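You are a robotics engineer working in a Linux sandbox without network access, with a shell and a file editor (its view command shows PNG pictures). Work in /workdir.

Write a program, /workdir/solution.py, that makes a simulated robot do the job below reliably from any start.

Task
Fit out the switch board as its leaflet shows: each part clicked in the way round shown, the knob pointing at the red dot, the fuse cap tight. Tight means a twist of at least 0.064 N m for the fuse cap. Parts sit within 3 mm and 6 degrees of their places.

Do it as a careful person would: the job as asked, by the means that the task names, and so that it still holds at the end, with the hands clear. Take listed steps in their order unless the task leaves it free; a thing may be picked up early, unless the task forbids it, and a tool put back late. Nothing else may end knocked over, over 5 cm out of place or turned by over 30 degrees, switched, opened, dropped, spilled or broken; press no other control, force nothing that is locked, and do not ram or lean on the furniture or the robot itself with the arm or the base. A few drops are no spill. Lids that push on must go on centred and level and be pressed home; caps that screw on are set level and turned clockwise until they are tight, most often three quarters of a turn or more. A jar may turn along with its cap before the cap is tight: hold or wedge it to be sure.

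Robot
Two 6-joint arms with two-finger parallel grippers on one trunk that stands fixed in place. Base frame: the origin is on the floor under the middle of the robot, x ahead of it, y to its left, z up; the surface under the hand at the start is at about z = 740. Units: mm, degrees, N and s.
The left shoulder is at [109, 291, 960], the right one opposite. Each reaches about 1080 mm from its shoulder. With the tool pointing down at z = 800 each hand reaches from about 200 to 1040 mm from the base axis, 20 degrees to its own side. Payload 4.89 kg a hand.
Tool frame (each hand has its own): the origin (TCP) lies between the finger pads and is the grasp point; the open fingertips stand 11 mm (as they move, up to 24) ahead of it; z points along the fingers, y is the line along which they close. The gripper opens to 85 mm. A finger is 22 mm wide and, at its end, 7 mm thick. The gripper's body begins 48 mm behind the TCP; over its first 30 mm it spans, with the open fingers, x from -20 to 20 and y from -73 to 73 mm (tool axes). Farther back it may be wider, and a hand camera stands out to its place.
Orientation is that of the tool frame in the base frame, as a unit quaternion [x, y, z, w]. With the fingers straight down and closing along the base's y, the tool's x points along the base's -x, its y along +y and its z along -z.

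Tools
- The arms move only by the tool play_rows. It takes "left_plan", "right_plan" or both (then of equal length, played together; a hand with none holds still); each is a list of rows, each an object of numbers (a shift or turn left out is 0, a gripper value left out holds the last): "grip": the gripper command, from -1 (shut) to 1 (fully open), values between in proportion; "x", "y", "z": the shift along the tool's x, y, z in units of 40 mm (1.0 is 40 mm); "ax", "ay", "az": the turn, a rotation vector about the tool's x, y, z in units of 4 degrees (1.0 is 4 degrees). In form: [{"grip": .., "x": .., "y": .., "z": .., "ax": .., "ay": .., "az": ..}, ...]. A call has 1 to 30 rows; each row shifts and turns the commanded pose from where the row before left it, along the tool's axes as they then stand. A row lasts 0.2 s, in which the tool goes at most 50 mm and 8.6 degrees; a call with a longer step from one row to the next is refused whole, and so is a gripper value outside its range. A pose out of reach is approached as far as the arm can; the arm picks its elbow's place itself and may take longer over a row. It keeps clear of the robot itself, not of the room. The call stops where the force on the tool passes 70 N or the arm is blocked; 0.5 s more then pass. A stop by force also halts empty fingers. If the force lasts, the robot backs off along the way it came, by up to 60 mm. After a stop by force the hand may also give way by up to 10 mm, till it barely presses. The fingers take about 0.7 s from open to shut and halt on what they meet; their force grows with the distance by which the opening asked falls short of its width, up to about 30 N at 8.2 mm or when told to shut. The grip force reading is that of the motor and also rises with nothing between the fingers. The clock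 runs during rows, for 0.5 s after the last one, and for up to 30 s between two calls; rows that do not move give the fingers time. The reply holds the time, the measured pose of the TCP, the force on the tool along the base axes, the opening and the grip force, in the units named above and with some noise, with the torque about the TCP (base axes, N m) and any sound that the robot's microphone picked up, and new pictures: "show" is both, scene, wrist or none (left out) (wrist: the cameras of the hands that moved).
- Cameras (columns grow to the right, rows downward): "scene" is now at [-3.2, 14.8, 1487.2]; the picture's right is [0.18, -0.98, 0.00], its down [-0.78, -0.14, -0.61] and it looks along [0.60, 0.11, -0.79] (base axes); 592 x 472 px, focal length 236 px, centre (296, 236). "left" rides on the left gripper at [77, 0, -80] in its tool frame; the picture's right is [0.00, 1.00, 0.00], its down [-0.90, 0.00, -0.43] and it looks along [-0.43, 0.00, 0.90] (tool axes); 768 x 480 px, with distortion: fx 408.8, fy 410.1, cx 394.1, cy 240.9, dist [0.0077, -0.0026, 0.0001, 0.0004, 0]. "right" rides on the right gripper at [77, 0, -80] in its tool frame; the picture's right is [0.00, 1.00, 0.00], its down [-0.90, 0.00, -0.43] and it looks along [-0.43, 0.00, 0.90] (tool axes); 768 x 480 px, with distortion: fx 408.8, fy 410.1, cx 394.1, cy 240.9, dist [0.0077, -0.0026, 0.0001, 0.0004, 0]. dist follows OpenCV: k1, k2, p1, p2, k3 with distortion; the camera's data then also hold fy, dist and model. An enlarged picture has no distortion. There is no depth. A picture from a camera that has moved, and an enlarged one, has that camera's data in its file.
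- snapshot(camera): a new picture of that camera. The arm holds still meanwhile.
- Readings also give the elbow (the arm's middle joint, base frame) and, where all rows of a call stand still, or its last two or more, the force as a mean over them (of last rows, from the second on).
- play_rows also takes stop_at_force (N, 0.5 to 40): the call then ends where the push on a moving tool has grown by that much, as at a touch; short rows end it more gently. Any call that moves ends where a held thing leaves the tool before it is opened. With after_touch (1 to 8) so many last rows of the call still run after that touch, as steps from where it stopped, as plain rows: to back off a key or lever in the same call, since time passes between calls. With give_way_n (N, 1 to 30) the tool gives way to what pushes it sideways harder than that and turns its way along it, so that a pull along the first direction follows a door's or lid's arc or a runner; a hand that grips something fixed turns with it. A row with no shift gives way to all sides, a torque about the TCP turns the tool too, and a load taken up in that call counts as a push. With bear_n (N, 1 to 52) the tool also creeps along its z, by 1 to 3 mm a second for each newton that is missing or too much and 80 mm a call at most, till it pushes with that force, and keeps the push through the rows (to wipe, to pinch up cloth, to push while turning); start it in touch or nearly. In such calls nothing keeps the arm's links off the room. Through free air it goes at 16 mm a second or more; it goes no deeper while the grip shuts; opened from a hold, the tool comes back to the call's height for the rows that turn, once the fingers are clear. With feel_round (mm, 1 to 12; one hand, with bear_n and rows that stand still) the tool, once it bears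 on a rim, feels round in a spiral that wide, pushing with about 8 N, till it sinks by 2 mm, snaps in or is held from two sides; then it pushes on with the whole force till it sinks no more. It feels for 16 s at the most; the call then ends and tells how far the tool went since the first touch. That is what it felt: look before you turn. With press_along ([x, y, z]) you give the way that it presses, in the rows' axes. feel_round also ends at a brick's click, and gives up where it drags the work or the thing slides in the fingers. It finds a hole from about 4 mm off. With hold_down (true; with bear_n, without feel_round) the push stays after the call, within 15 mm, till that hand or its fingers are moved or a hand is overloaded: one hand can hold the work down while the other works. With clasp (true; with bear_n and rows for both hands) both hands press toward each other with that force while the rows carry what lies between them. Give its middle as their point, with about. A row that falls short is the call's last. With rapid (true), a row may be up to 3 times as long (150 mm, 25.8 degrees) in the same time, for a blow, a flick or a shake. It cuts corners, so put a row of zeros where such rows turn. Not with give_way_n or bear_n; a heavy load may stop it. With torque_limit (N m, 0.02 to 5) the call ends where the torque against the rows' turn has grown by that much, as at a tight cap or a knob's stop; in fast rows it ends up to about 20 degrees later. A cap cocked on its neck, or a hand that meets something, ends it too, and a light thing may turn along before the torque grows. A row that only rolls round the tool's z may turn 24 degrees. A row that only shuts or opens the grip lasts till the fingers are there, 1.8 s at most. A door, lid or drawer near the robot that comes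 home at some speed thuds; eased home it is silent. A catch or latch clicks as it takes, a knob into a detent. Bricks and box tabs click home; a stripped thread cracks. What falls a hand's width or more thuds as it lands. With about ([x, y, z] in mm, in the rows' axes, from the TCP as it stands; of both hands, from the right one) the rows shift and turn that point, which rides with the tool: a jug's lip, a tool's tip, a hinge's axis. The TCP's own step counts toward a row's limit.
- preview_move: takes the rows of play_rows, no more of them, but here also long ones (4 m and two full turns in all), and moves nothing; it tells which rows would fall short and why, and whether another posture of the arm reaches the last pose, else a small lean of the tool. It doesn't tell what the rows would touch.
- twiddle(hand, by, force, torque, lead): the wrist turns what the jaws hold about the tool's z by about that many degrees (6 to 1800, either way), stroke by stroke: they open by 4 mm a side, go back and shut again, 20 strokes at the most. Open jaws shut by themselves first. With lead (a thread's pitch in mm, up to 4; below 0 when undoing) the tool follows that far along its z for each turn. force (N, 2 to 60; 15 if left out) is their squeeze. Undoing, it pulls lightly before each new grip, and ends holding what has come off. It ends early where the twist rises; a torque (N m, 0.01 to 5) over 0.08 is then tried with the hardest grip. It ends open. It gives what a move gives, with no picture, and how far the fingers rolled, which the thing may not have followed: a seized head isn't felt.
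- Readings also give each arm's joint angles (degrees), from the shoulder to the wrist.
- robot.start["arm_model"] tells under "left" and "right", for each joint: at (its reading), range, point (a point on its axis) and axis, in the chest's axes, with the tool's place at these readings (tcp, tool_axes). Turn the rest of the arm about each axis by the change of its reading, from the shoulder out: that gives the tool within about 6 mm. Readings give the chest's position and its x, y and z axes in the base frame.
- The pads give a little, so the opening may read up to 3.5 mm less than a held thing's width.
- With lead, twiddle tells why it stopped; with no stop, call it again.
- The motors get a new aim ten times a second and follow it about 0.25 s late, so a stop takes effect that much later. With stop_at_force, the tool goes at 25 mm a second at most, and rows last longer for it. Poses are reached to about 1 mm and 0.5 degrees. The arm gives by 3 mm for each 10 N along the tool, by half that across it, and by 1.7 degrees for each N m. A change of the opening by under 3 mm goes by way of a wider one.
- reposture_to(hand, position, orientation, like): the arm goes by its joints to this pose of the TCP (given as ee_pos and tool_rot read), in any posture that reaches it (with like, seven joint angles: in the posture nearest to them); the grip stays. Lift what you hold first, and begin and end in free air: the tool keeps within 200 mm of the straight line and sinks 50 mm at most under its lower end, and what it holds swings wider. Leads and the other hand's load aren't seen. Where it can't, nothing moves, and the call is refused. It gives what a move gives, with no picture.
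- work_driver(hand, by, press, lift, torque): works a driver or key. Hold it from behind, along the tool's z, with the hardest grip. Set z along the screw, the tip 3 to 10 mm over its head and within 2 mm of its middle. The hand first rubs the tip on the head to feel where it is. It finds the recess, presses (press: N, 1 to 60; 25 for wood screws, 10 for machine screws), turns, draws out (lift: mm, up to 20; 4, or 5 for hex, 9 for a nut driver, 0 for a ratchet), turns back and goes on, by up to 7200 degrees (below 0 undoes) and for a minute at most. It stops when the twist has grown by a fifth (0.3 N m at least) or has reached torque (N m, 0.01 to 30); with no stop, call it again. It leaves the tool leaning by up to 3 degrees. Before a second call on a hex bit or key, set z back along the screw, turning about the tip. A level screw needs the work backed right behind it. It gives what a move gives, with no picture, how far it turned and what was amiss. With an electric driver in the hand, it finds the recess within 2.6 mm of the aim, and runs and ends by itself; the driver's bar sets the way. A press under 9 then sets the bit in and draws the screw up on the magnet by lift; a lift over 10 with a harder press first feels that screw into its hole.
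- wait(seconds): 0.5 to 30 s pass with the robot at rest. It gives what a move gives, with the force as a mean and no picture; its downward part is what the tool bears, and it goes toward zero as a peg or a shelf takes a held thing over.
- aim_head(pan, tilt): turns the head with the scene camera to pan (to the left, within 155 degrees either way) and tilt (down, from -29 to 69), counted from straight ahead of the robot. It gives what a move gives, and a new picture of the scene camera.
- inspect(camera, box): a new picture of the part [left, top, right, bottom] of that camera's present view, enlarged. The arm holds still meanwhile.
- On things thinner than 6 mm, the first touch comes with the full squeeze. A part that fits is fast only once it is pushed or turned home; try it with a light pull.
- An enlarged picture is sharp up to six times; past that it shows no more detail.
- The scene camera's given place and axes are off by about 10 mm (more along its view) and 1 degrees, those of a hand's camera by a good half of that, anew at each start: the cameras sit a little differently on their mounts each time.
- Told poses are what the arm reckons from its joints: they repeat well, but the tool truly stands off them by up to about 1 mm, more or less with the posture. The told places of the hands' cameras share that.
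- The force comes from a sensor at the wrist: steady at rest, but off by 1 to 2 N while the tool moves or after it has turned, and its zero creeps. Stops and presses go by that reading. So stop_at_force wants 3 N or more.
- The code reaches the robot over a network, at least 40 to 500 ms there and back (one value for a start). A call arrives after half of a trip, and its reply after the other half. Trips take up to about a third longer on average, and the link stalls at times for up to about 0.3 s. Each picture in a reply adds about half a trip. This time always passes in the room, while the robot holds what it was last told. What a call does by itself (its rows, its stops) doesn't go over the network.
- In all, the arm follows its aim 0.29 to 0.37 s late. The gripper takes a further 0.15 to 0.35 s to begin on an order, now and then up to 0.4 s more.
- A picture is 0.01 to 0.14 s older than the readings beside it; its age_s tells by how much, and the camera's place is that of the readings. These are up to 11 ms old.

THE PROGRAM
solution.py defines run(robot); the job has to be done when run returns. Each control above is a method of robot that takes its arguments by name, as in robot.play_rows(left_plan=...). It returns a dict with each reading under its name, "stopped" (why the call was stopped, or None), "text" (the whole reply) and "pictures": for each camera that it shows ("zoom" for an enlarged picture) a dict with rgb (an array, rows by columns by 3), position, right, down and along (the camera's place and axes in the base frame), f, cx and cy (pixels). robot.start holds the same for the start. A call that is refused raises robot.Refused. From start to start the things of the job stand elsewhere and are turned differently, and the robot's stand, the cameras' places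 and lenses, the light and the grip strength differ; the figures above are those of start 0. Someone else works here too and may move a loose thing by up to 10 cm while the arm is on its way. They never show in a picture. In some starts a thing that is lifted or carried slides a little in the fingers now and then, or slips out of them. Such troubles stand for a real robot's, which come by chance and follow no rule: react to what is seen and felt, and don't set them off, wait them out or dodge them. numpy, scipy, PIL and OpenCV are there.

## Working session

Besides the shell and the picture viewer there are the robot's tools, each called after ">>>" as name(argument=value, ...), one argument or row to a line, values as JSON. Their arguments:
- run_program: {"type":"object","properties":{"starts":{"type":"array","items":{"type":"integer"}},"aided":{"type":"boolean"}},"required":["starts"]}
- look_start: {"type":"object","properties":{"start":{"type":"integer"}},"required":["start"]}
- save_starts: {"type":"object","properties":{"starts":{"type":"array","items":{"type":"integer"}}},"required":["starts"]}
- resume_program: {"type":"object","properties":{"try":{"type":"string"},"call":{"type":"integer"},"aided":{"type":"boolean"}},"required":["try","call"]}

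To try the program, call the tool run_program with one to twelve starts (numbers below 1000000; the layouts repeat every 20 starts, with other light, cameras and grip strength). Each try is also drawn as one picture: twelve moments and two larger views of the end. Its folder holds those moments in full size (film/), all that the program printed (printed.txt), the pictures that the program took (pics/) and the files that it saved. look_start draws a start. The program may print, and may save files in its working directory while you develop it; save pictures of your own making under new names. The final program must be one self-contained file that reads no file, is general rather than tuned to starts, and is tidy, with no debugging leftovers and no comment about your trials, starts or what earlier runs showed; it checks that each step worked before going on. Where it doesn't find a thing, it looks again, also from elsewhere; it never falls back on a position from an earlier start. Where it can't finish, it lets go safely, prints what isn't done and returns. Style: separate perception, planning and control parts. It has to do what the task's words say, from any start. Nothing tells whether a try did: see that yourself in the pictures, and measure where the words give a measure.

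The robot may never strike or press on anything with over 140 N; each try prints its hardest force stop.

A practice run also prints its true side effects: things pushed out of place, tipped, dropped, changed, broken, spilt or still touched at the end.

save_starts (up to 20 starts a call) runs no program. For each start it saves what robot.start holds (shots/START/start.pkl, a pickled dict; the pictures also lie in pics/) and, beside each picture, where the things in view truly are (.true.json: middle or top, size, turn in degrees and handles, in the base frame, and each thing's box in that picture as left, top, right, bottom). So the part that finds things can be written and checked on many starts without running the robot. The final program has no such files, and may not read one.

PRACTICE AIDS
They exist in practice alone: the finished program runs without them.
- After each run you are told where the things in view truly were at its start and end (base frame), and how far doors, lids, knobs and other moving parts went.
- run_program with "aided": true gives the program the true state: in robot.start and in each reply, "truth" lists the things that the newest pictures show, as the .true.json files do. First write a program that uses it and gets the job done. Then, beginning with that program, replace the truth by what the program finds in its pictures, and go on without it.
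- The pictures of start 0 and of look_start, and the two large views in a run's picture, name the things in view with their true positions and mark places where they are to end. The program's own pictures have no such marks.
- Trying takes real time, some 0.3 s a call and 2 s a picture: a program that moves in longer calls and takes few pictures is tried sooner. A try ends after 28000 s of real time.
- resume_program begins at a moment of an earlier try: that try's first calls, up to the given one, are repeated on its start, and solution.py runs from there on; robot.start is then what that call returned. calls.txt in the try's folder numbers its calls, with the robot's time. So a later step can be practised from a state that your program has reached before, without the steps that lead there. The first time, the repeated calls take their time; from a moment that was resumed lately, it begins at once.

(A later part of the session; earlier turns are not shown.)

```bash
cd /workdir && cat dev/src/60_job.py
```

```text
# =============================================================================
# The job
# =============================================================================

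TIGHT = 0.064               # N m
THREAD_PITCH = 2.0
CLOSE, WIDE_VIEW = 210, 340  # distances from which a hand looks
PROBES = [carry(frame(yaw=137.5 * n), (0.65 * np.sqrt(n), 0, 0)) for n in range(12)]    # a spiral


class Job:
    def __init__(self, robot):
        self.sounds = []
        self.arms = {side: Arm(robot, side, self.sounds) for side in (RIGHT, LEFT)}
        self.busy = self.arms[RIGHT]    # the arm that was last sent somewhere
        self.scene = Scene()
        self.done = 0                   # how many of the steps
        self.placed = False             # whether the present step's part stands in its seat
        self.reviewed = False           # and whether it has been seen there
        self.unheard = 0                # snaps of parts that proved to be home without one
        self.surveys = 0
        self.doubts = []                # places where the present step's part was sought in vain

    # ---- moving and looking

    def travel(self, arm, goal, opening=None):
        for _ in range(3):
            route = plan_route(arm.side, arm.pose, goal, max(arm.opening, opening or 0),
                               arm.load, self.scene.obstacles())
            if route is None:
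                break
            if arm.follow(route, opening) and apart(arm.pose, goal)[0] < 12:
                if opening is not None and abs(arm.opening - opening) > 2:
                    arm.open_to(opening)
                return
        raise Setback(f"the {arm.name} arm finds no way")

    def rest(self, arm):
        if apart(arm.pose, rest_pose(arm.side))[0] > 30:
            self.travel(arm, rest_pose(arm.side))

    def go(self, arm, goal, opening=None):
        """Brings a hand to a pose, with the other one out of its way."""
        self.rest(self.arms[-arm.side])
        self.busy = arm
        self.travel(arm, goal, opening)

    def look(self, arm, thing=None):
        view = arm.look(thing)
        view.covers = self.scene.fixtures + ([arm.held] if arm.load else [])
        return view

    def look_from(self, arm, poses):
        views = []
        for pose in poses:
            self.go(arm, pose, WIDE_OPEN)
            views.append(self.look(arm))
        return views

    def look_round(self, point, distance):
        """Views of a point from several sides, by the hand that has the most of them."""
        poses = {side: viewpoints(side, point, distance, self.scene.obstacles()) for side in self.arms}
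        side = max(poses, key=lambda side: (len(poses[side]), side * point[1] + 150 * (side == self.busy.side)))
        return self.look_from(self.arms[side], poses[side])

    def survey(self):
        self.surveys += 1
        return [view for arm in self.arms.values()
                for view in self.look_from(arm, survey_poses(arm.side, self.surveys - 1))]

    def calibrate(self, arm, views):
        """Learns a hand's errors from views of the bare panel and a touch on it; gives the panel."""
        scene, camera = self.scene, arm.camera
        top = carry(scene.board.pose, (0, 0, PANEL_HEIGHT))
        far = viewpoints(arm.side, top + (0, arm.side * 130, 0), 380, scene.obstacles())
        near = viewpoints(arm.side, top, CLOSE, scene.obstacles())
        views += self.look_from(arm, far[::-1] + near)
        own = [view for view in views if view.camera is camera]
        panel = calibrate(camera, own, find_panel(Plan(own, *scene.area, 4)) or scene.board, 24)
        if panel:
            touch = hand_pose(carry(panel.pose, (0, 0, PANEL_HEIGHT + fingertip_reach(0))), arm.yaw)
            self.go(arm, shift(z=22) @ touch, 0)
            if arm.feel(shift(z=-8) @ touch, 5) and abs(arm.pose[2, 3] - touch[2, 3]) < 5:
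                camera.level = shift(z=touch[2, 3] - arm.pose[2, 3]) @ camera.level
            panel = calibrate(camera, own, panel, 8)
        if not panel:
            raise Setback("the mounting panel is not to be seen")
        return panel

    def get_bearings(self):
        scene, views = self.scene, self.survey()
        scene.leaflet = find_leaflet(views)
        scene.board = find_panel(Plan(views, *scene.area, 4))
        if not scene.board:
            raise Setback("the mounting panel is not to be seen")
        for side in (LEFT, RIGHT):
            scene.board = self.calibrate(self.arms[side], views)
        scene.leaflet = find_leaflet(views)
        scene.find_plate(views)
        scene.find_trays(views)
        scene.find_parts(views, self.wanted, *scene.area)

    # ---- finding parts

    @property
    def wanted(self):
        return [step.kind for step in STEPS[self.done:]]

    def search(self, views, point, span, floors, least):
        """Looks within a span of a point for the present part and for what lay there; gives the finds."""
        kinds = [self.wanted[0], *(part.kind for part in self.scene.parts_near(point, 1.5 * span + 30))]
        return self.scene.find_parts(views, kinds, point[:2] - span, point[:2] + span, floors, least)

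    def search_near(self, point):
        """Looks anew at the surroundings of a point, on the board as well as beside it."""
        scene, floors = self.scene, (LOW_FLOOR,)
        views = self.look_round(np.r_[point[:2], TABLE + 20], WIDE_VIEW)
        if not views:
            return
        if np.linalg.norm((point - scene.board.middle)[:2]) < 280:
            scene.find_board(views)
            floors += BOARD_FLOORS
        if self.wanted[0] is PLATE:
            scene.find_plate(views, (TABLE + 16, *floors))
        else:
            self.search(views, point, 160, floors, LIKELY)

    def inspect(self, part, least=PLAUSIBLE):
        """Replaces a doubtful part, and what lies round it, by what close views show."""
        views = self.look_round(part.middle, CLOSE)
        floors = {LOW_FLOOR, max(LOW_FLOOR, floor_under(part.middle, self.scene.fixtures) - 2)}
        for thing in self.search(views, part.middle, 55, floors, least) if views else [part]:
            thing.checked = True

    def likeliest(self, kind):
        """The loose part that is most likely of a kind, or may turn out to be; or None."""
        def merit(part):
            better = sum(other.kind is part.kind and other.score > part.score for other in self.scene.parts)
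            spare = better >= self.wanted.count(part.kind)
            if part.kind is kind:
                in_the_way = part.middle[2] > TABLE + PANEL_HEIGHT
                chance = 0.6 + min(part.score, 0.7) - 0.2 * (part.tilt > 20) + 0.5 * in_the_way
            elif PLATE in (kind, part.kind) or part.kind is FUSE:
                chance = 0
            elif may_be(part, kind):
                chance = 0.2 + min(part.score, 0.7)
            else:
                chance = 0 if part.checked else 0.25 * (part.score < SURE) + 0.25 * spare
            doubts = sum(np.linalg.norm(part.middle - place) < 12 for place in self.doubts)
            return chance - 0.45 * doubts - np.linalg.norm(part.middle - self.scene.board.middle) / 1e4

        return max((part for part in self.scene.parts if merit(part) > 0.1), key=merit, default=None)

    def locate(self, kind):
        """A part that is fairly sure to be of a kind, or must be stood up to tell."""
        for surveyed in (False, True):
            while part := self.likeliest(kind):
                if part.checked or kind is PLATE or (part.kind is kind and part.score >= SURE and part.tilt < 5):
                    return part
                self.inspect(part, LIKELY if surveyed else PLAUSIBLE)
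            if not surveyed:
                views = self.survey()
                if kind is PLATE:
                    self.scene.find_plate(views, (LOW_FLOOR, *BOARD_FLOORS))
                self.scene.find_parts(views, self.wanted, *self.scene.area, (LOW_FLOOR, *BOARD_FLOORS))
        raise Setback(f"no {kind.name} is to be found")

    def examine(self, arm, part):
        """A part as the hand that hovers over it sees it."""
        seen = recognise(part, self.look(arm, part))
        self.scene.parts.remove(part)
        if not seen:
            self.doubts.append(part.middle)
            raise Setback(f"the {part.kind.name} is not where it was seen", part.middle)
        self.scene.parts.append(seen)
        return seen

    # ---- taking parts

    def plan(self, part, step):
        """How to bring a part to its seat, or else it or a neighbour to a better place.

        Gives the transfer, and whether it leads to the seat.
        """
        scene, hands = self.scene, {side: arm.pose for side, arm in self.arms.items()}
        if part.kind is step.kind and (part.tilt < 20 or part.kind in (FUSE, PLATE)):
            for least in (LIKELY, SURE):
                goals = seats(step, scene.board, step.caught)
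                if transfer := plan_transfer(part, goals, hands, scene.obstacles(part, least)):
                    return transfer, True
        neighbours = [other for other in scene.parts_near(part.middle, 75) if other is not part]
        for thing, pitch in itertools.product((part, *neighbours[:2]), (0, 88)):
            goals = resting_places(thing.kind, scene, pitch)
            if transfer := plan_transfer(thing, goals, hands, scene.obstacles(thing), SLANTS):
                return transfer, False
        self.doubts.append(part.middle)
        raise Setback(f"the fingers cannot get at the {part.kind.name}", part.middle)

    def fetch(self, step):
        """Takes a step's part in hand; gives the arm and its pose at the seat."""
        for _ in range(8):
            transfer, _ = self.plan(self.locate(step.kind), step)
            arm = self.arms[transfer.side]
            self.go(arm, transfer.pick @ shift(z=-HOVER), transfer.opening)
            part = self.examine(arm, transfer.thing)
            if not part.checked:
                self.inspect(part)
                continue
            transfer, direct = self.plan(part, step)
            arm, hover, part = self.arms[transfer.side], transfer.pick @ shift(z=-HOVER), transfer.thing
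            if max(apart(arm.pose, hover)) > 15:
                self.go(arm, hover, transfer.opening)
                transfer.thing = self.examine(arm, part)
                transfer.pick = shift(*(transfer.thing.middle - part.middle)) @ transfer.pick
            self.take(arm, transfer)
            if direct:
                return arm, transfer.place
            self.put_down(arm, transfer.place)
        raise Setback(f"the {step.kind.name} cannot be got hold of")

    def take(self, arm, transfer):
        part = transfer.thing
        if abs(arm.opening - transfer.opening) > 2:
            arm.open_to(transfer.opening)
        arm.move(transfer.pick @ shift(z=-28))
        for _ in range(2):
            if not arm.feel(transfer.pick, 5, stride=4):
                break
        miss = inverse(arm.pose) @ transfer.pick
        if miss[2, 3] > 2.5:
            raise Setback(f"the fingers met something on their way to the {part.kind.name}")
        arm.grasp(Thing(part.kind, shift(miss[0, 3], 0, miss[2, 3]) @ inverse(transfer.hold)), transfer.width)
        self.scene.parts.remove(part)
        arm.move(shift(z=24) @ arm.pose, stride=10)

    def put_down(self, arm, place):
        self.go(arm, shift(z=20) @ place)
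        arm.feel(shift(z=-25) @ place, 5)
        held = arm.held
        lowest = carry(held.pose, held.kind.shape.corners)[:, 2].min()
        self.scene.parts.append(Thing(held.kind, shift(z=TABLE - lowest) @ held.pose, PLAUSIBLE))
        arm.release()
        arm.back_off(HOVER)

    # ---- fitting parts

    def aim(self, arm, step):
        """The tool's pose that brings the held part onto its seat, from a look at both."""
        wide = self.look(arm)
        close = wide if step.kind is PLATE else self.look(arm, arm.held)
        load = find_in_hand(arm.load, close)
        if load.score > PLAUSIBLE:
            arm.load = load
        wide.covers = close.covers = [arm.held]
        board = confirm_board(self.scene.board, [wide, close])
        if not board:
            raise Setback("the mounting panel is not where it was seen")
        self.scene.board = board
        goals = seats(step, board, 0) @ inverse(arm.load.pose)
        return min(goals, key=lambda goal: apart(goal, arm.pose)[1])

    def lower(self, arm, step, goal):
        """Lowers the held part as far as it goes lightly; tells whether its seat has caught it."""
        def height():
            return arm.pose[2, 3] - goal[2, 3]

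        is_round = step.kind in (FUSE, CAP, KNOB)
        light, firm, stride = (4, 5, 1.5) if is_round else (6, 10, 2.5)
        arm.move(shift(z=step.mouth + 9) @ goal)
        arm.move(shift(z=step.mouth + 3) @ goal)
        arm.feel(shift(z=-3) @ goal, light, stride)
        if height() > step.caught and is_round:
            arm.wiggle()
        if height() > step.caught:
            arm.feel(shift(z=-3 - height()) @ arm.pose, firm, stride)
        return height() <= step.caught

    def set_in(self, step, arm, place):
        """Leads the held part into its seat and lets go.

        Where it lands on the rim, it tries again a little to each side.
        """
        above = step.mouth + 16
        self.go(arm, shift(z=above - step.caught) @ place)
        for offset in PROBES:
            goal = shift(*offset) @ self.aim(arm, step)
            if self.lower(arm, step, goal):
                arm.release()
                return
            arm.move(shift(z=above) @ goal)
        raise Setback(f"the {step.kind.name} does not go in")

    def clicks_missing(self):
        """How many parts, the present one included, were not heard to snap in and stay."""
        due = sum(step.clicks for step in STEPS[:self.done + 1]) - self.unheard
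        return due - self.sounds.count("snap") + self.sounds.count("pop")

    def press(self, arm, step):
        """Presses on a part's middle with shut fingers; gives how far it stands above its seat."""
        top = self.scene.board.pose @ step.seat @ shift(z=step.kind.shape.height + fingertip_reach(0))
        turns = (0, 180) if step.kind is PLATE else (0, 90, 180, 270) if step.kind in NARROW else ROUND
        goals = [top @ frame(yaw=turn) @ DOWN for turn in turns]
        goal = min(goals, key=lambda goal: (not approachable(arm.side, goal, self.scene.obstacles()),
                                            apart(goal, arm.pose)[1]))
        above = shift(z=step.caught + 6) @ goal
        if apart(arm.pose, above)[1] > 10 or np.linalg.norm((arm.pose - above)[:2, 3]) > 15:
            arm.back_off(25)
            self.go(arm, above, 0)
        else:
            arm.back_off(max(0.0, above[2, 3] - arm.pose[2, 3]))
            arm.open_to(0)
        for force in step.force * np.array([1, 1, 1.5, 1.5]):
            arm.move(shift(z=-3) @ above)
            arm.feel(shift(z=-force / 2) @ goal, force)
            proud = arm.pose[2, 3] - goal[2, 3]
            if proud < -4 or (proud < 1 and self.clicks_missing() <= 0):
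                break
            if step.kind is PLATE and proud > 2:
                arm.rub()
        arm.move(above)
        return proud

    def press_home(self, arm, step):
        if not -3 < self.press(arm, step) < (4 if step.kind is CAP else 1.5):
            raise Setback(f"the {step.kind.name} does not sit in its place")
        for earlier in reversed(STEPS[:self.done]):
            exposed = PLATE in (earlier.kind, *self.wanted)
            if exposed and self.clicks_missing() > 0 and "pop" in self.sounds:
                self.press(arm, earlier)
        if self.clicks_missing() > 0 and not self.reviewed:
            raise Setback(f"the {step.kind.name} was not heard to click")
        self.unheard += self.clicks_missing()

    def tighten(self, arm, step):
        """Screws the cap on until it holds a twist well over what is asked."""
        def over_cap(height):
            return hand_pose(carry(self.scene.board.pose @ step.seat, (0, 0, height + fingertip_reach(19))), arm.yaw)

        turned = 0.0
        arm.open_to(29)
        for _ in range(4):
            arm.move(over_cap(14))
            arm.move(over_cap(7.5))
            angle, met = arm.screw(2 * TIGHT, THREAD_PITCH)
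            turned += angle
            arm.move(over_cap(5) @ frame(yaw=-12))
            if met and turned > 180 and arm.holds_twist(1.7 * TIGHT):
                arm.back_off(25)
                return
        raise Setback("the fuse cap does not get tight")

    def check_pointer(self, arm, step):
        """Makes sure that the knob points at the red dot."""
        arm.open_to(WIDE_OPEN)
        arm.back_off(20)
        views = [self.look(arm), self.look(arm, Thing(KNOB, self.scene.board.pose @ step.seat))]
        seat = track(self.scene.board, views).pose @ step.seat
        knob = identify(FAMILY[KNOB], seat, views[1:])
        if knob and knob.score > PLAUSIBLE:
            if apart(knob.pose, seat)[1] > 3.5:
                raise Setback("the knob does not point at the red dot")
        elif not self.reviewed:
            raise Setback("the knob's pointer is not to be seen")

    def fit_part(self, step):
        if not self.placed:
            self.set_in(step, *self.fetch(step))
            self.placed = True
        self.press_home(self.busy, step)
        if step.kind is CAP:
            self.tighten(self.busy, step)
        if step.kind is KNOB:
            self.check_pointer(self.busy, step)

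    # ---- the whole

    def free_hand(self, arm):
        """Puts down what a hand holds, or lets go of what it touches."""
        if arm.load:
            for pitch, rise in itertools.product((0, 88), (1, 5, 15)):
                goals = shift(z=rise) @ resting_places(arm.load.kind, self.scene, pitch)
                _, place = plan_placing(arm.side, arm.pose, inverse(arm.load.pose), arm.width, goals,
                                        self.scene.obstacles())
                if place is not None:
                    self.put_down(arm, place)
                    return
        if arm.squeezing:
            arm.release()
        if arm.fingertips[2] < TRAVEL_HEIGHT:
            arm.back_off(30)

    def look_at_seat(self, step):
        """Close views of a step's seat, wherever the board has got to."""
        scene = self.scene
        for look_wider in (lambda: self.look_round(scene.board.middle, WIDE_VIEW), self.survey, None):
            views = self.look_round(carry(scene.board.pose @ step.seat, step.kind.shape.middle), CLOSE)
            if scene.confirm_board(views) or not look_wider:
                return views
            scene.find_board(look_wider())

    def review_seat(self, step):
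        """Looks whether a step's part is in or by its seat, and decides whether it may stay there."""
        scene, views = self.scene, self.look_at_seat(step)
        for view in views:
            view.covers = [scene.board]
        part = find_in_seat(step, scene.board, views) if views else None
        stays = step.kind in (PLATE, FUSE, CAP) or not self.reviewed
        seated = Thing(step.kind, scene.board.pose @ step.seat)
        self.placed = bool(part) and stays and alike(part, seated)
        self.reviewed = self.placed
        if part and not self.placed:
            scene.parts.append(Thing(part.kind, part.pose, checked=True))
        if views and not part and step.kind is not PLATE:
            return bool(self.search(views, seated.middle, 70, BOARD_FLOORS, SURE))
        return bool(part)

    def recover(self, setback):
        """Frees the hand and looks at the place where things went wrong."""
        point = self.busy.fingertips if setback.place is None else setback.place
        self.free_hand(self.busy)
        if len(self.scene.bare):
            step = STEPS[self.done]
            at_seat = np.linalg.norm(point[:2] - (self.scene.board.pose @ step.seat)[:2, 3]) < setback.span
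            if not ((self.placed or at_seat) and self.review_seat(step)):
                self.search_near(point)

    def persist(self, action, *arguments, attempts):
        setback = None
        for _ in range(attempts):
            try:
                if setback:
                    print(f"Looking again because {setback}.")
                    self.recover(setback)
                return action(*arguments)
            except Setback as latest:
                setback = latest
        raise setback

    def carry_out(self):
        self.persist(self.get_bearings, attempts=3)
        for step in STEPS:
            self.persist(self.fit_part, step, attempts=7)
            self.done, self.placed, self.reviewed, self.doubts = self.done + 1, False, False, []
            self.scene.board = Thing(board_after(self.done), self.scene.board.pose)

    def withdraw(self):
        for arm in (self.busy, self.arms[-self.busy.side]):
            for action in (self.free_hand, self.rest):
                with contextlib.suppress(Setback):
                    action(arm)


def run(robot):
    job = Job(robot)
    try:
        job.carry_out()
        print("All parts are fitted, the fuse cap is tight and the knob points at the red dot.")
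    except Setback as setback:
        print(f"Stopped because {setback}. Not fitted: {', '.join(kind.name for kind in job.wanted)}.")
    finally:
        job.withdraw()
```

View /workdir/dev/end.png

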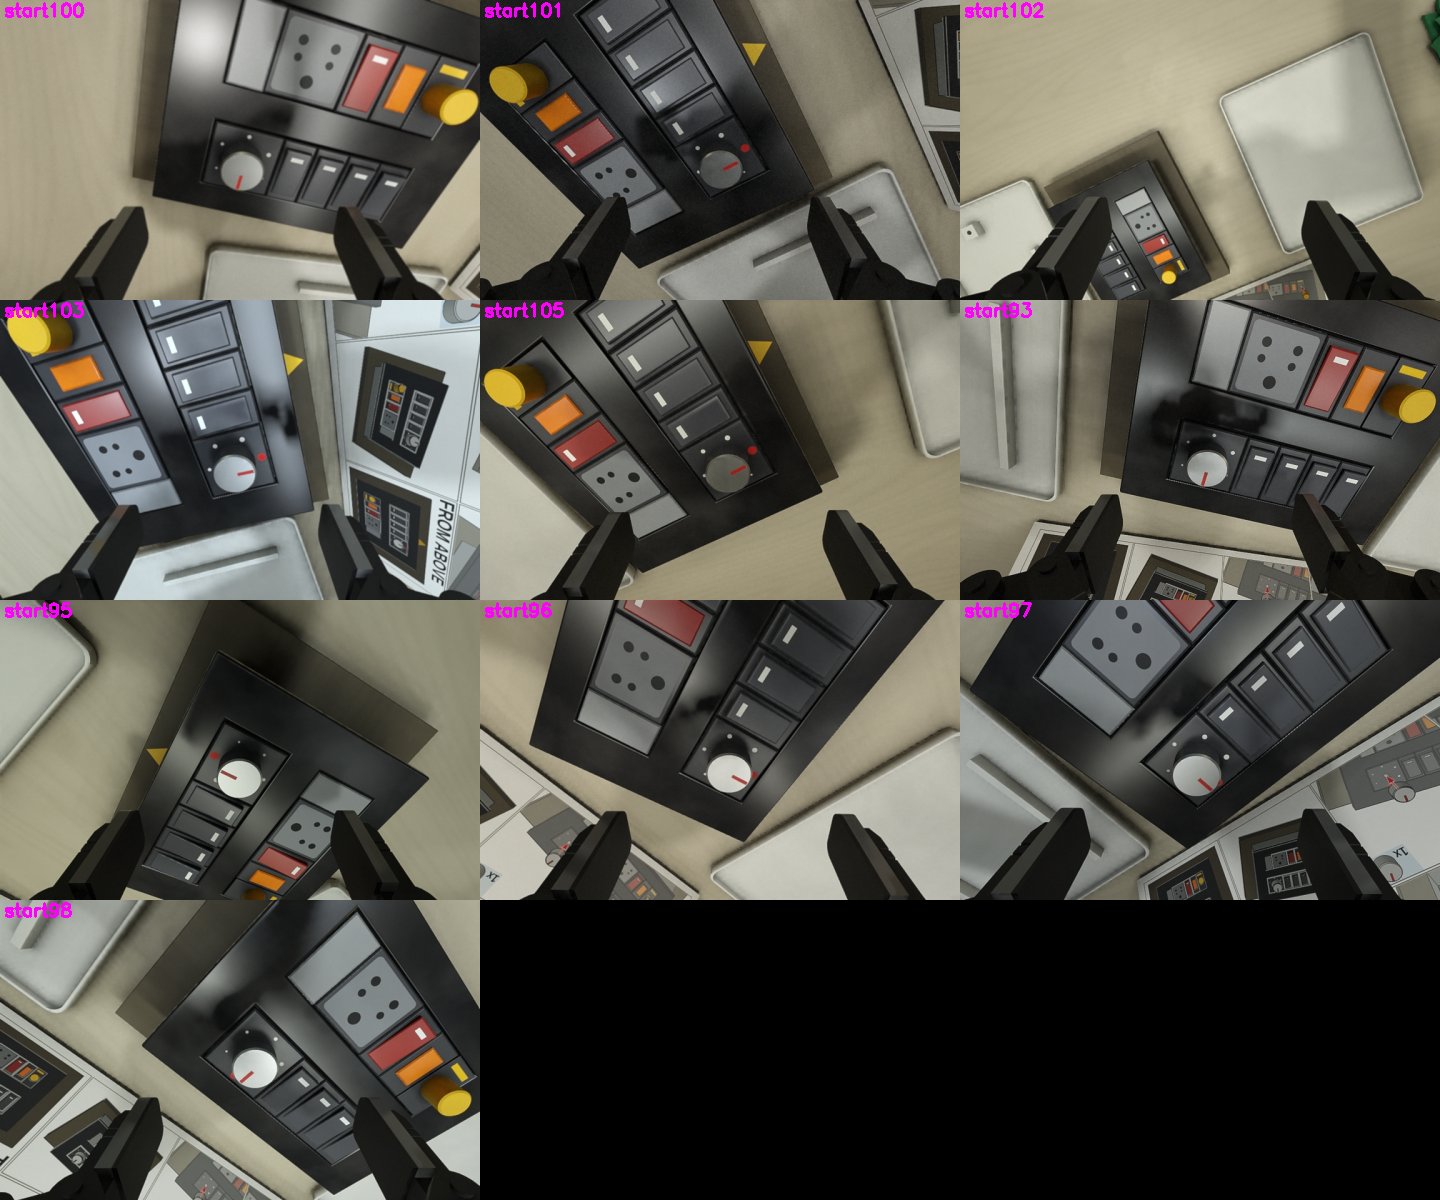

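View /workdir/dev/fuse2.png

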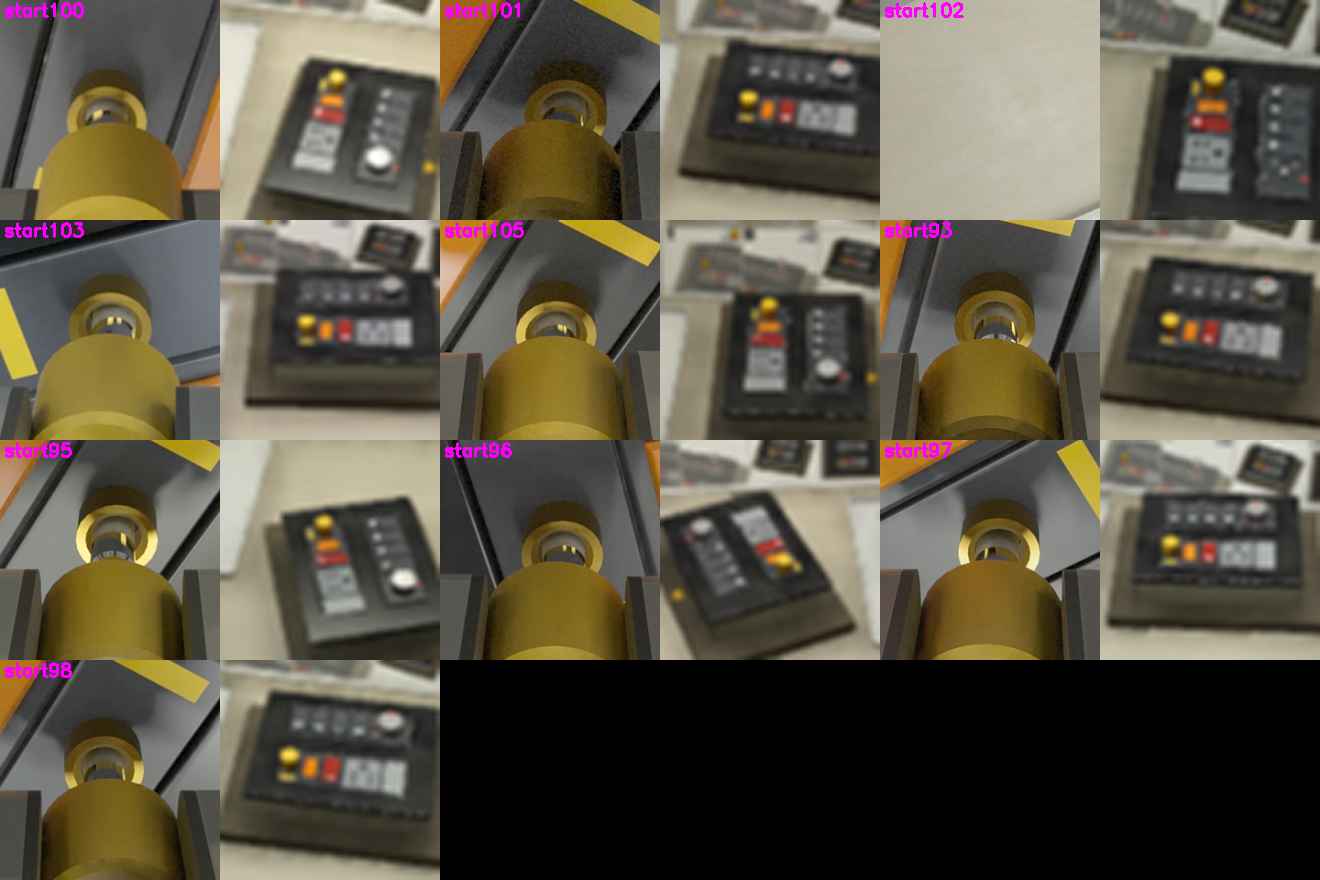

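```bash
cd /workdir && cat dev/src/30_perception.py | sed -n 1,400p
```

```text
# =============================================================================
# Perception
# =============================================================================


class Camera:
    """What is learnt of a hand and its camera."""

    def __init__(self):
        self.level = np.eye(4)      # from the poses that the arm tells to those over the table
        self.mount = np.eye(4)      # the camera's error on its mount
        self.balance = np.ones(3)   # against its colour cast


class View:
    """An undistorted picture of a hand camera."""

    def __init__(self, picture, camera, tool, opening):
        self.camera, self.told_tool, self.fingers = camera, tool, finger_solids(opening)
        self.told = shift(*picture["position"])
        axes = np.array([picture["right"], picture["down"], picture["along"]]).T
        self.told[:3, :3] = Rotation.from_matrix(axes).as_matrix()
        self.focal = picture["f"]
        self.centre = np.array([picture["cx"], picture["cy"]]) - 0.5
        self.image = cv2.GaussianBlur(np.asarray(picture["rgb"], np.float32), (0, 0), 0.7)
        self.size = np.array(self.image.shape[1::-1])
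        grain = np.median(np.linalg.norm(self.image[::4, 2:] - self.image[::4, :-2], axis=2)) / 2
        self.faint = max(2.0, 2.5 * grain)      # the slope of an edge that is just made out
        self.covers = []                        # things that may hide others
        self._edgels = None

    @property
    def pose(self):
        return self.camera.level @ self.told @ self.camera.mount

    @property
    def tool(self):
        return self.camera.level @ self.told_tool

    @property
    def eye(self):
        return self.pose[:3, 3]

    def project(self, points):
        pose = self.pose
        local = (points - pose[:3, 3]) @ pose[:3, :3]
        return self.centre + self.focal * local[..., :2] / np.maximum(local[..., 2:], 1.0)

    def on_level(self, pixels, height):
        """The points at a given height that lie behind some pixels."""
        rays = np.c_[(pixels - self.centre) / self.focal, np.ones(len(pixels))] @ self.pose[:3, :3].T
        return self.eye + rays * (height - self.eye[2]) / np.minimum(rays[:, 2:], -1e-3)

    def scale(self, point):
        """Pixels to the mm at a point."""
        return self.focal / np.linalg.norm(point - self.eye)

    def sees(self, points, but=None):
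        """Which points are in the picture and not hidden, other than by the shape `but`."""
        pixels = self.project(points)
        seen = ((pixels > 3) & (pixels < self.size - 4)).all(1)
        index, back = np.flatnonzero(seen), inverse(self.tool)
        local, eye = carry(back, points[index]), carry(back, self.eye)
        hidden = [solid.hides(local, eye) for solid in self.fingers]
        hidden += [thing.hides(points[index], self.eye) for thing in self.covers
                   if thing.kind.shape is not but]
        seen[index] = ~np.any(hidden, axis=0)
        return seen

    def colours(self, points):
        return sample(self.image, self.project(points)) * self.camera.balance

    @property
    def edgels(self):
        """The picture's edge pixels: places, tangents and strengths from 0 to 1."""
        if self._edgels is None:
            dx, dy = (cv2.Sobel(self.image, cv2.CV_32F, *order) for order in ((1, 0), (0, 1)))
            v, u = np.nonzero(cv2.Canny(np.int16(4 * dx), np.int16(4 * dy), 14 * self.faint,
                                        28 * self.faint, L2gradient=True))
            dx, dy = dx[v, u] / 8, dy[v, u] / 8
            angle = 0.5 * np.arctan2(2 * (dx * dy).sum(1), (dx * dx - dy * dy).sum(1))
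            slope = np.sqrt((dx * dx + dy * dy).sum(1))
            self._edgels = (np.c_[u, v].astype(float), np.c_[-np.sin(angle), np.cos(angle)],
                            slope / (slope + self.faint))
        return self._edgels


def sample(image, pixels):
    """The image's values at pixels of any array shape."""
    flat = np.float32(pixels).reshape(-1, 2)
    padded = np.zeros((len(flat) // 512 + 1, 512, 2), np.float32)
    padded.reshape(-1, 2)[:len(flat)] = flat
    values = cv2.remap(image, padded, None, cv2.INTER_LINEAR).reshape(-1, image.shape[2])
    return values[:len(flat)].reshape(*pixels.shape[:-1], image.shape[2])


def doubled(tangents):
    """Directions with their angles doubled, so that opposite ones are equal."""
    x, y = np.moveaxis(unit(tangents), -1, 0)
    return np.stack([x * x - y * y, 2 * x * y], axis=-1)


def splat(cells, tangents, weights, size):
    """A two-channel image of oriented strokes."""
    index = np.round(cells).astype(int)
    inside = ((index >= 0) & (index < size)).all(1)
    flat = index[inside, 1] * size[0] + index[inside, 0]
    values = (doubled(tangents) * weights[:, None])[inside]
    channels = [np.bincount(flat, values[:, c], size[0] * size[1]) for c in (0, 1)]
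    return np.float32(np.stack(channels, -1)).reshape(size[1], size[0], 2)


def ridges(strokes, width):
    """Strokes blurred to ridges whose crests are 1 at the most."""
    blurred = cv2.GaussianBlur(strokes, (0, 0), width) * np.float32(width * np.sqrt(2 * np.pi))
    return blurred / np.maximum(cv2.magnitude(blurred[..., 0], blurred[..., 1]), 1)[..., None]


def visible_outline(shape, pose, view):
    """Points, tangents and lengths of the edges that a view should show of a shape."""
    index = shape.outline(carry(inverse(pose), view.eye))
    index = index[view.sees(carry(pose, shape.points[index]), but=shape)]
    return carry(pose, shape.points[index]), shape.tangents[index] @ pose[:3, :3].T, shape.lengths[index]


def match_edges(view, points, tangents, reach):
    """The picture's edges within `reach` mm of the points: pixels, normals and strengths."""
    pixels = view.project(points)
    along = unit(view.project(points + 0.1 * tangents) - pixels)
    normals = along[:, ::-1] * [-1, 1]
    half = max(1.5, reach * view.scale(points.mean(0)))
    offsets = np.arange(-np.ceil(half) - 1, np.ceil(half) + 1.1, 0.5)
    lines = pixels[:, None] + offsets[:, None] * normals[:, None]
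    profile = sum(sample(view.image, lines + side * along[:, None]) for side in (-1.2, 0, 1.2)) / 3
    slope = np.linalg.norm(profile[:, 2:] - profile[:, :-2], axis=2)
    before, here, after = slope[:, :-2], slope[:, 1:-1], slope[:, 2:]
    strength = np.where((here >= before) & (here > after), here ** 2 / (here ** 2 + view.faint ** 2), 0)
    merit = strength * here ** 0.3 * np.exp(-0.8 * (offsets[2:-2] / half) ** 2)
    peaks = (np.arange(len(points)), merit.argmax(1))
    bend = np.minimum(before - 2 * here + after, -1e-6)
    found = offsets[2:-2][peaks[1]] + 0.25 * np.clip(((before - after) / bend)[peaks], -1, 1)
    return pixels + found[:, None] * normals, normals, strength[peaks]


def fit(shape, pose, views, freedom, reaches, axes=None):
    """Draws a shape's pose onto the edges in the views.

    `freedom` tells how far it may be off along and about the three axes of
    `axes`, by default those of the base through the shape's middle.
    """
    axes = shift(*carry(pose, shape.middle)) if axes is None else axes
    local, step = inverse(axes) @ pose, np.zeros(6)
    stiffness = np.diag(1 / np.square(freedom))
    for reach in reaches:
        rows, gaps, weights, blurs = [], [], [], []
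        for view in views:
            points, tangents, lengths = visible_outline(shape, pose, view)
            if len(points) < 8:
                continue
            pixels, normals, strengths = match_edges(view, points, tangents, reach)
            across = unit(np.cross(tangents, points - view.eye))
            base = view.project(points)
            gain = ((view.project(points + across) - base) * normals).sum(1)
            gaps.append(((pixels - base) * normals).sum(1) / np.where(np.abs(gain) < 0.05, 1, gain))
            across = across @ axes[:3, :3]
            levers = carry(inverse(axes), points) - step[:3]
            rows.append(np.c_[across, np.radians(np.cross(levers, across))])
            blur = max(0.12, 0.4 / view.scale(points.mean(0)))
            weights.append(strengths * lengths / 10 / blur ** 2)
            blurs.append(np.full(len(points), max(blur, reach / 4)))
        if not rows:
            break
        rows, gaps, weights, blurs = map(np.concatenate, (rows, gaps, weights, blurs))
        change = np.zeros(6)
        for slack in (3, 1.5, 1, 1):
            weighted = rows.T * weights / (1 + ((gaps - rows @ change) / (slack * blurs)) ** 2)
            change = np.linalg.solve(weighted @ rows + stiffness, weighted @ gaps - stiffness @ step)
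        step += change
        pose = axes @ motion(step) @ local
    return pose


def scan(shape, pose, views, steps, tolerance, axes=None):
    """The pose, of those that lie `steps` off the given one, that has most edges under it."""
    axes = shift(*carry(pose, shape.middle)) if axes is None else axes
    moves = np.tile(np.eye(4), (len(steps), 1, 1))
    moves[:, :3, :3] = Rotation.from_rotvec(steps[:, 3:], degrees=True).as_matrix()
    moves[:, :3, 3] = steps[:, :3]
    moves = axes @ moves @ inverse(axes)
    merit = -1e-6 * np.abs(steps).sum(1)
    for view in views:
        points, tangents, lengths = visible_outline(shape, pose, view)
        if len(points) < 8:
            continue
        every = slice(None, None, len(points) // 100 + 1)
        edges = ridges(splat(*view.edgels, view.size), max(1.0, tolerance * view.scale(points.mean(0))))
        for batch in np.array_split(np.arange(len(steps)), len(steps) // 2000 + 1):
            turns = moves[batch, :3, :3].transpose(0, 2, 1)
            moved = points[every] @ turns + moves[batch, None, :3, 3]
            pixels = view.project(moved)
            directions = doubled(view.project(moved + tangents[every] @ turns) - pixels)
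            merit[batch] += (sample(edges, pixels) * directions).sum(2) @ lengths[every] * every.step
    return moves[merit.argmax()] @ pose


def lattice(**spans):
    """All steps (x, y, z, rx, ry, rz) within the spans, each given as (limit, stride)."""
    ranges = [spans.get(name, (0, 1)) for name in ("x", "y", "z", "rx", "ry", "rz")]
    grids = [np.arange(-(limit // stride), limit // stride + 1) * stride for limit, stride in ranges]
    return np.stack(np.meshgrid(*grids), -1).reshape(-1, 6).astype(float)


def support(shape, pose, views, slack=0.5):
    """The share of a shape's expected edges that the views bear out."""
    found, expected = 0.0, 10.0
    for view in views:
        points, tangents, lengths = visible_outline(shape, pose, view)
        if len(points) >= 8:
            pixels, _, strengths = match_edges(view, points, tangents, slack)
            gaps = np.linalg.norm(pixels - view.project(points), axis=1)
            width = max(1.0, slack * view.scale(points.mean(0)))
            found += (lengths * strengths / (1 + (gaps / width) ** 4)).sum()
            expected += lengths.sum()
    return found / expected


def clutter(shape, pose, views):
    """The length of the clear edges seen on a shape where it has none, for each mm of its own."""
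    stray, own = 0.0, 10.0
    for view in views:
        spots = view.project(carry(pose, shape.spots[visible_spots(shape, pose, view)]))
        if len(spots) < 8:
            continue
        sight = carry(inverse(pose), view.eye) - shape.points
        facing = np.maximum((sight * shape.left).sum(1), (sight * shape.right).sum(1)) > 0
        points, steps = shape.points[facing], shape.tangents[facing] * shape.lengths[facing, None] / 3
        edges = view.project(carry(pose, np.vstack([points - steps, points, points + steps])))
        pixels, _, strengths = view.edgels
        pixels = pixels[(strengths > 0.75) & ((pixels > edges.min(0)) & (pixels < edges.max(0))).all(1)]
        scale = view.scale(carry(pose, shape.middle))
        to_edge, to_spot = (cKDTree(known).query(pixels)[0] / scale for known in (edges, spots))
        stray += ((to_edge > max(1, 2 / scale)) & (to_spot < 2.2)).sum() / scale
        own += visible_outline(shape, pose, view)[2].sum()
    return stray / own


def tint(colours):
    """Lightness and two chroma values, scaled so that 1 is a clear difference."""
    level = colours.mean(-1)
    return np.stack([np.log(level + 20) / 0.4,
                     (colours[..., 0] - colours[..., 1]) / (level + 40) / 0.25,
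                     (colours[..., 1] - colours[..., 2]) / (level + 40) / 0.3], -1)


def visible_spots(shape, pose, view):
    index = shape.surface(carry(inverse(pose), view.eye))
    return index[view.sees(carry(pose, shape.spots[index]), but=shape)]


def rarity(labels):
    """Weights, 1 in all, that let small patches count beside large ones."""
    _, group, counts = np.unique(labels, return_inverse=True, return_counts=True)
    weights = np.maximum(counts[group], 6) ** -0.6
    return weights / weights.sum()


def discord(shape, pose, views):
    """How badly the views' colours disagree with a shape, from 0 to 1, allowing for glare."""
    costs = []
    for view in views:
        index = visible_spots(shape, pose, view)
        if len(index) < 8:
            continue
        upward = np.clip(shape.spot_normals[index] @ pose[2, :3], 0, 1)
        colours = shape.spot_colours[index]
        weights = rarity(colours @ [1, 2, 4] + 0.5 * (upward > 0.7))
        glares = np.array([0, 0.12, 0.25, 0.4])
        lit = colours * (0.62 + 0.38 * upward[:, None])
        expected = lit + (255 - lit) * (glares[:, None] * (upward > 0.7))[..., None]
        gaps = tint(view.colours(carry(pose, shape.spots[index]))) - tint(expected)
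        gaps[..., 0] -= np.clip(np.median(gaps[..., 0], axis=1, keepdims=True), -1.3, 0.6)
        squares = (gaps ** 2).sum(-1)
        costs.append(((squares / (1 + squares)) @ weights + 0.1 * glares).min())
    return np.mean(costs) if costs else 1.0


PLAIN = 0.5     # the likeness of a top that has no pattern, or is not seen


def likeness(shape, pose, views):
    """How well the pattern on a shape's top correlates with the views."""
    values = []
    for view in views:
        index = visible_spots(shape, pose, view)
        index = index[shape.spot_normals[index, 2] > 0.9]
        colours = shape.spot_colours[index]
        if len(index) >= 8 and np.ptp(colours, axis=0).any():
            weights = rarity(colours @ [1, 2, 4])
            expected, seen = (tints - weights @ tints for tints in (
                tint(0.8 * colours + 30), tint(view.colours(carry(pose, shape.spots[index])))))
            values.append(weights @ (expected * seen).sum(1) / np.sqrt(
                weights @ (expected ** 2).sum(1) * (weights @ (seen ** 2).sum(1) + 0.03)))
    return np.mean(values) if values else PLAIN


def best(things):
    return max(filter(None, things), key=lambda thing: thing.score, default=None)


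def judged(kind, pose, views, slack=0.5):
    """A thing with its score: near 1 where the views show just that, near 0 where they do not."""
    shape = kind.shape
    score = support(shape, pose, views, slack) - 0.8 * discord(shape, pose, views)
    score += 0.6 * (likeness(shape, pose, views) - PLAIN)
    return Thing(kind, pose, score - (0.7 * clutter(shape, pose, views) if kind in FAMILY else 0))


def best_views(views, point, count=3, but=None):
    """The views that show the surroundings of a point best."""
    probes = point + np.array([[0, 0, 0], [15, 0, 0], [-15, 0, 0], [0, 15, 0], [0, -15, 0]])
    merits = [view.sees(probes, but).mean() ** 3 * view.scale(point) * unit(view.eye - point)[2]
              for view in views]
    return [views[i] for i in np.argsort(merits)[::-1][:count] if merits[i] > 0.15 * max(merits)]


class Plan:
    """A part of the table as several views show it from above, level by level."""

    def __init__(self, views, low, high, cell):
        self.views, self.low, self.cell = views, np.array(low[:2], float), cell
        self.size = ((np.array(high[:2]) - self.low) / cell).astype(int) + 1
        self._levels = {}

    def points(self, height, stride=1):
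        v, u = np.mgrid[:self.size[1]:stride, :self.size[0]:stride]
        return np.dstack([self.low + np.dstack([u, v]) * self.cell, np.full(u.shape, float(height))])

    def coverage(self, view, height):
        points = self.points(height, 4)
        seen = np.float32(view.sees(points.reshape(-1, 3))).reshape(points.shape[:2])
        return cv2.resize(seen, tuple(self.size))

    def edges(self, height):
        """The views' mean edges on a level; those that truly lie there coincide."""
        height = 3 * round(height / 3)
        if height not in self._levels:
            total, count = 0.0, 0.0
            for view in self.views:
                pixels, tangents, strengths = view.edgels
                start = view.on_level(pixels, height)[:, :2]
                strokes = (view.on_level(pixels + tangents, height)[:, :2] - start) / self.cell
                drawn = splat((start - self.low) / self.cell, strokes,
                              strengths * np.linalg.norm(strokes, axis=1), self.size)
                seen = self.coverage(view, height)[..., None]
                total, count = total + ridges(drawn, 0.8) * seen, count + seen
            self._levels[height] = np.float32(total / np.maximum(count, 1))
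        return self._levels[height]

    def places(self, shape, rest, floor, period, least):
        """Where the top of a shape, lying as `rest`, may be: (merit, pose), best first."""
        index = shape.outline(carry(inverse(rest), [0, 0, 2000]))
        points, tangents = carry(rest, shape.points[index]), shape.tangents[index] @ rest[:3, :3].T
        top = np.abs(points[:, 2] - np.percentile(points[:, 2], 60, method="nearest")) < 7
        points, tangents, lengths = points[top], tangents[top], shape.lengths[index][top]
        half = int(np.linalg.norm(points[:, :2], axis=1).max() / self.cell) + 1
        edges = self.edges(floor + np.median(points[:, 2]))
        padded = np.pad(edges, ((half, half), (half, half), (0, 0)))
        merit, yaws = np.zeros(self.size[::-1], np.float32), np.zeros(self.size[::-1])
        for yaw in np.linspace(0, period, int(np.radians(period) * half / 2) + 1, endpoint=False):
            turn = frame(yaw=yaw)
            pattern = splat(carry(turn, points)[:, :2] / self.cell + half, carry(turn, tangents)[:, :2],
                            lengths / lengths.sum(), (2 * half + 1,) * 2)
            response = cv2.matchTemplate(padded, pattern, cv2.TM_CCORR)
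            yaws[response > merit] = yaw
            merit = np.maximum(merit, response)
        spread = points[:, :2] / np.ptp(points[:, :2], axis=0)
        sides = np.round(bearing(spread.T) / 90).astype(int) % 4

        def all_round(pose):
            found = sample(edges, (carry(pose, points)[:, :2] - self.low) / self.cell)
            agreement = (found * doubled(tangents @ pose[:2, :3].T)).sum(1)
            shares = np.bincount(sides, agreement, 4) / np.maximum(np.bincount(sides, minlength=4), 1)
            return (shares.mean() + shares.min()) / 2

        peaks = np.argwhere((merit == ndimage.maximum_filter(merit, 5)) & (merit > least))
        peaks = sorted(map(tuple, peaks), key=lambda peak: -merit[peak])[:800]
        poses = [frame((*(self.low + np.array([u, v]) * self.cell), floor), yaws[v, u]) for v, u in peaks]
        places = sorted(((all_round(pose), pose @ rest) for pose in poses), key=lambda place: -place[0])
        return [place for place in places if place[0] > least]


FLAT = (20, 20, 0.02, 0.01, 0.01, 20)       # freedoms of a thing that lies flat on a known floor
PROPPED = (20, 20, 6, 5, 5, 20)             # of one that lies nearly so
ASKEW = (20, 20, 20, 30, 30, 30)            # and of one that has fallen anyhow
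LIKELY, PLAUSIBLE, SURE = 0.3, 0.42, 0.55   # scores of things
LOW_FLOOR = TABLE + TRAY_FLOOR / 2          # stands for the table and the trays alike
BOARD_FLOORS = tuple(TABLE + height for height in (BASE_HEIGHT, PANEL_HEIGHT, PANEL_HEIGHT + 10))


def leant(shape, pose, views):
```

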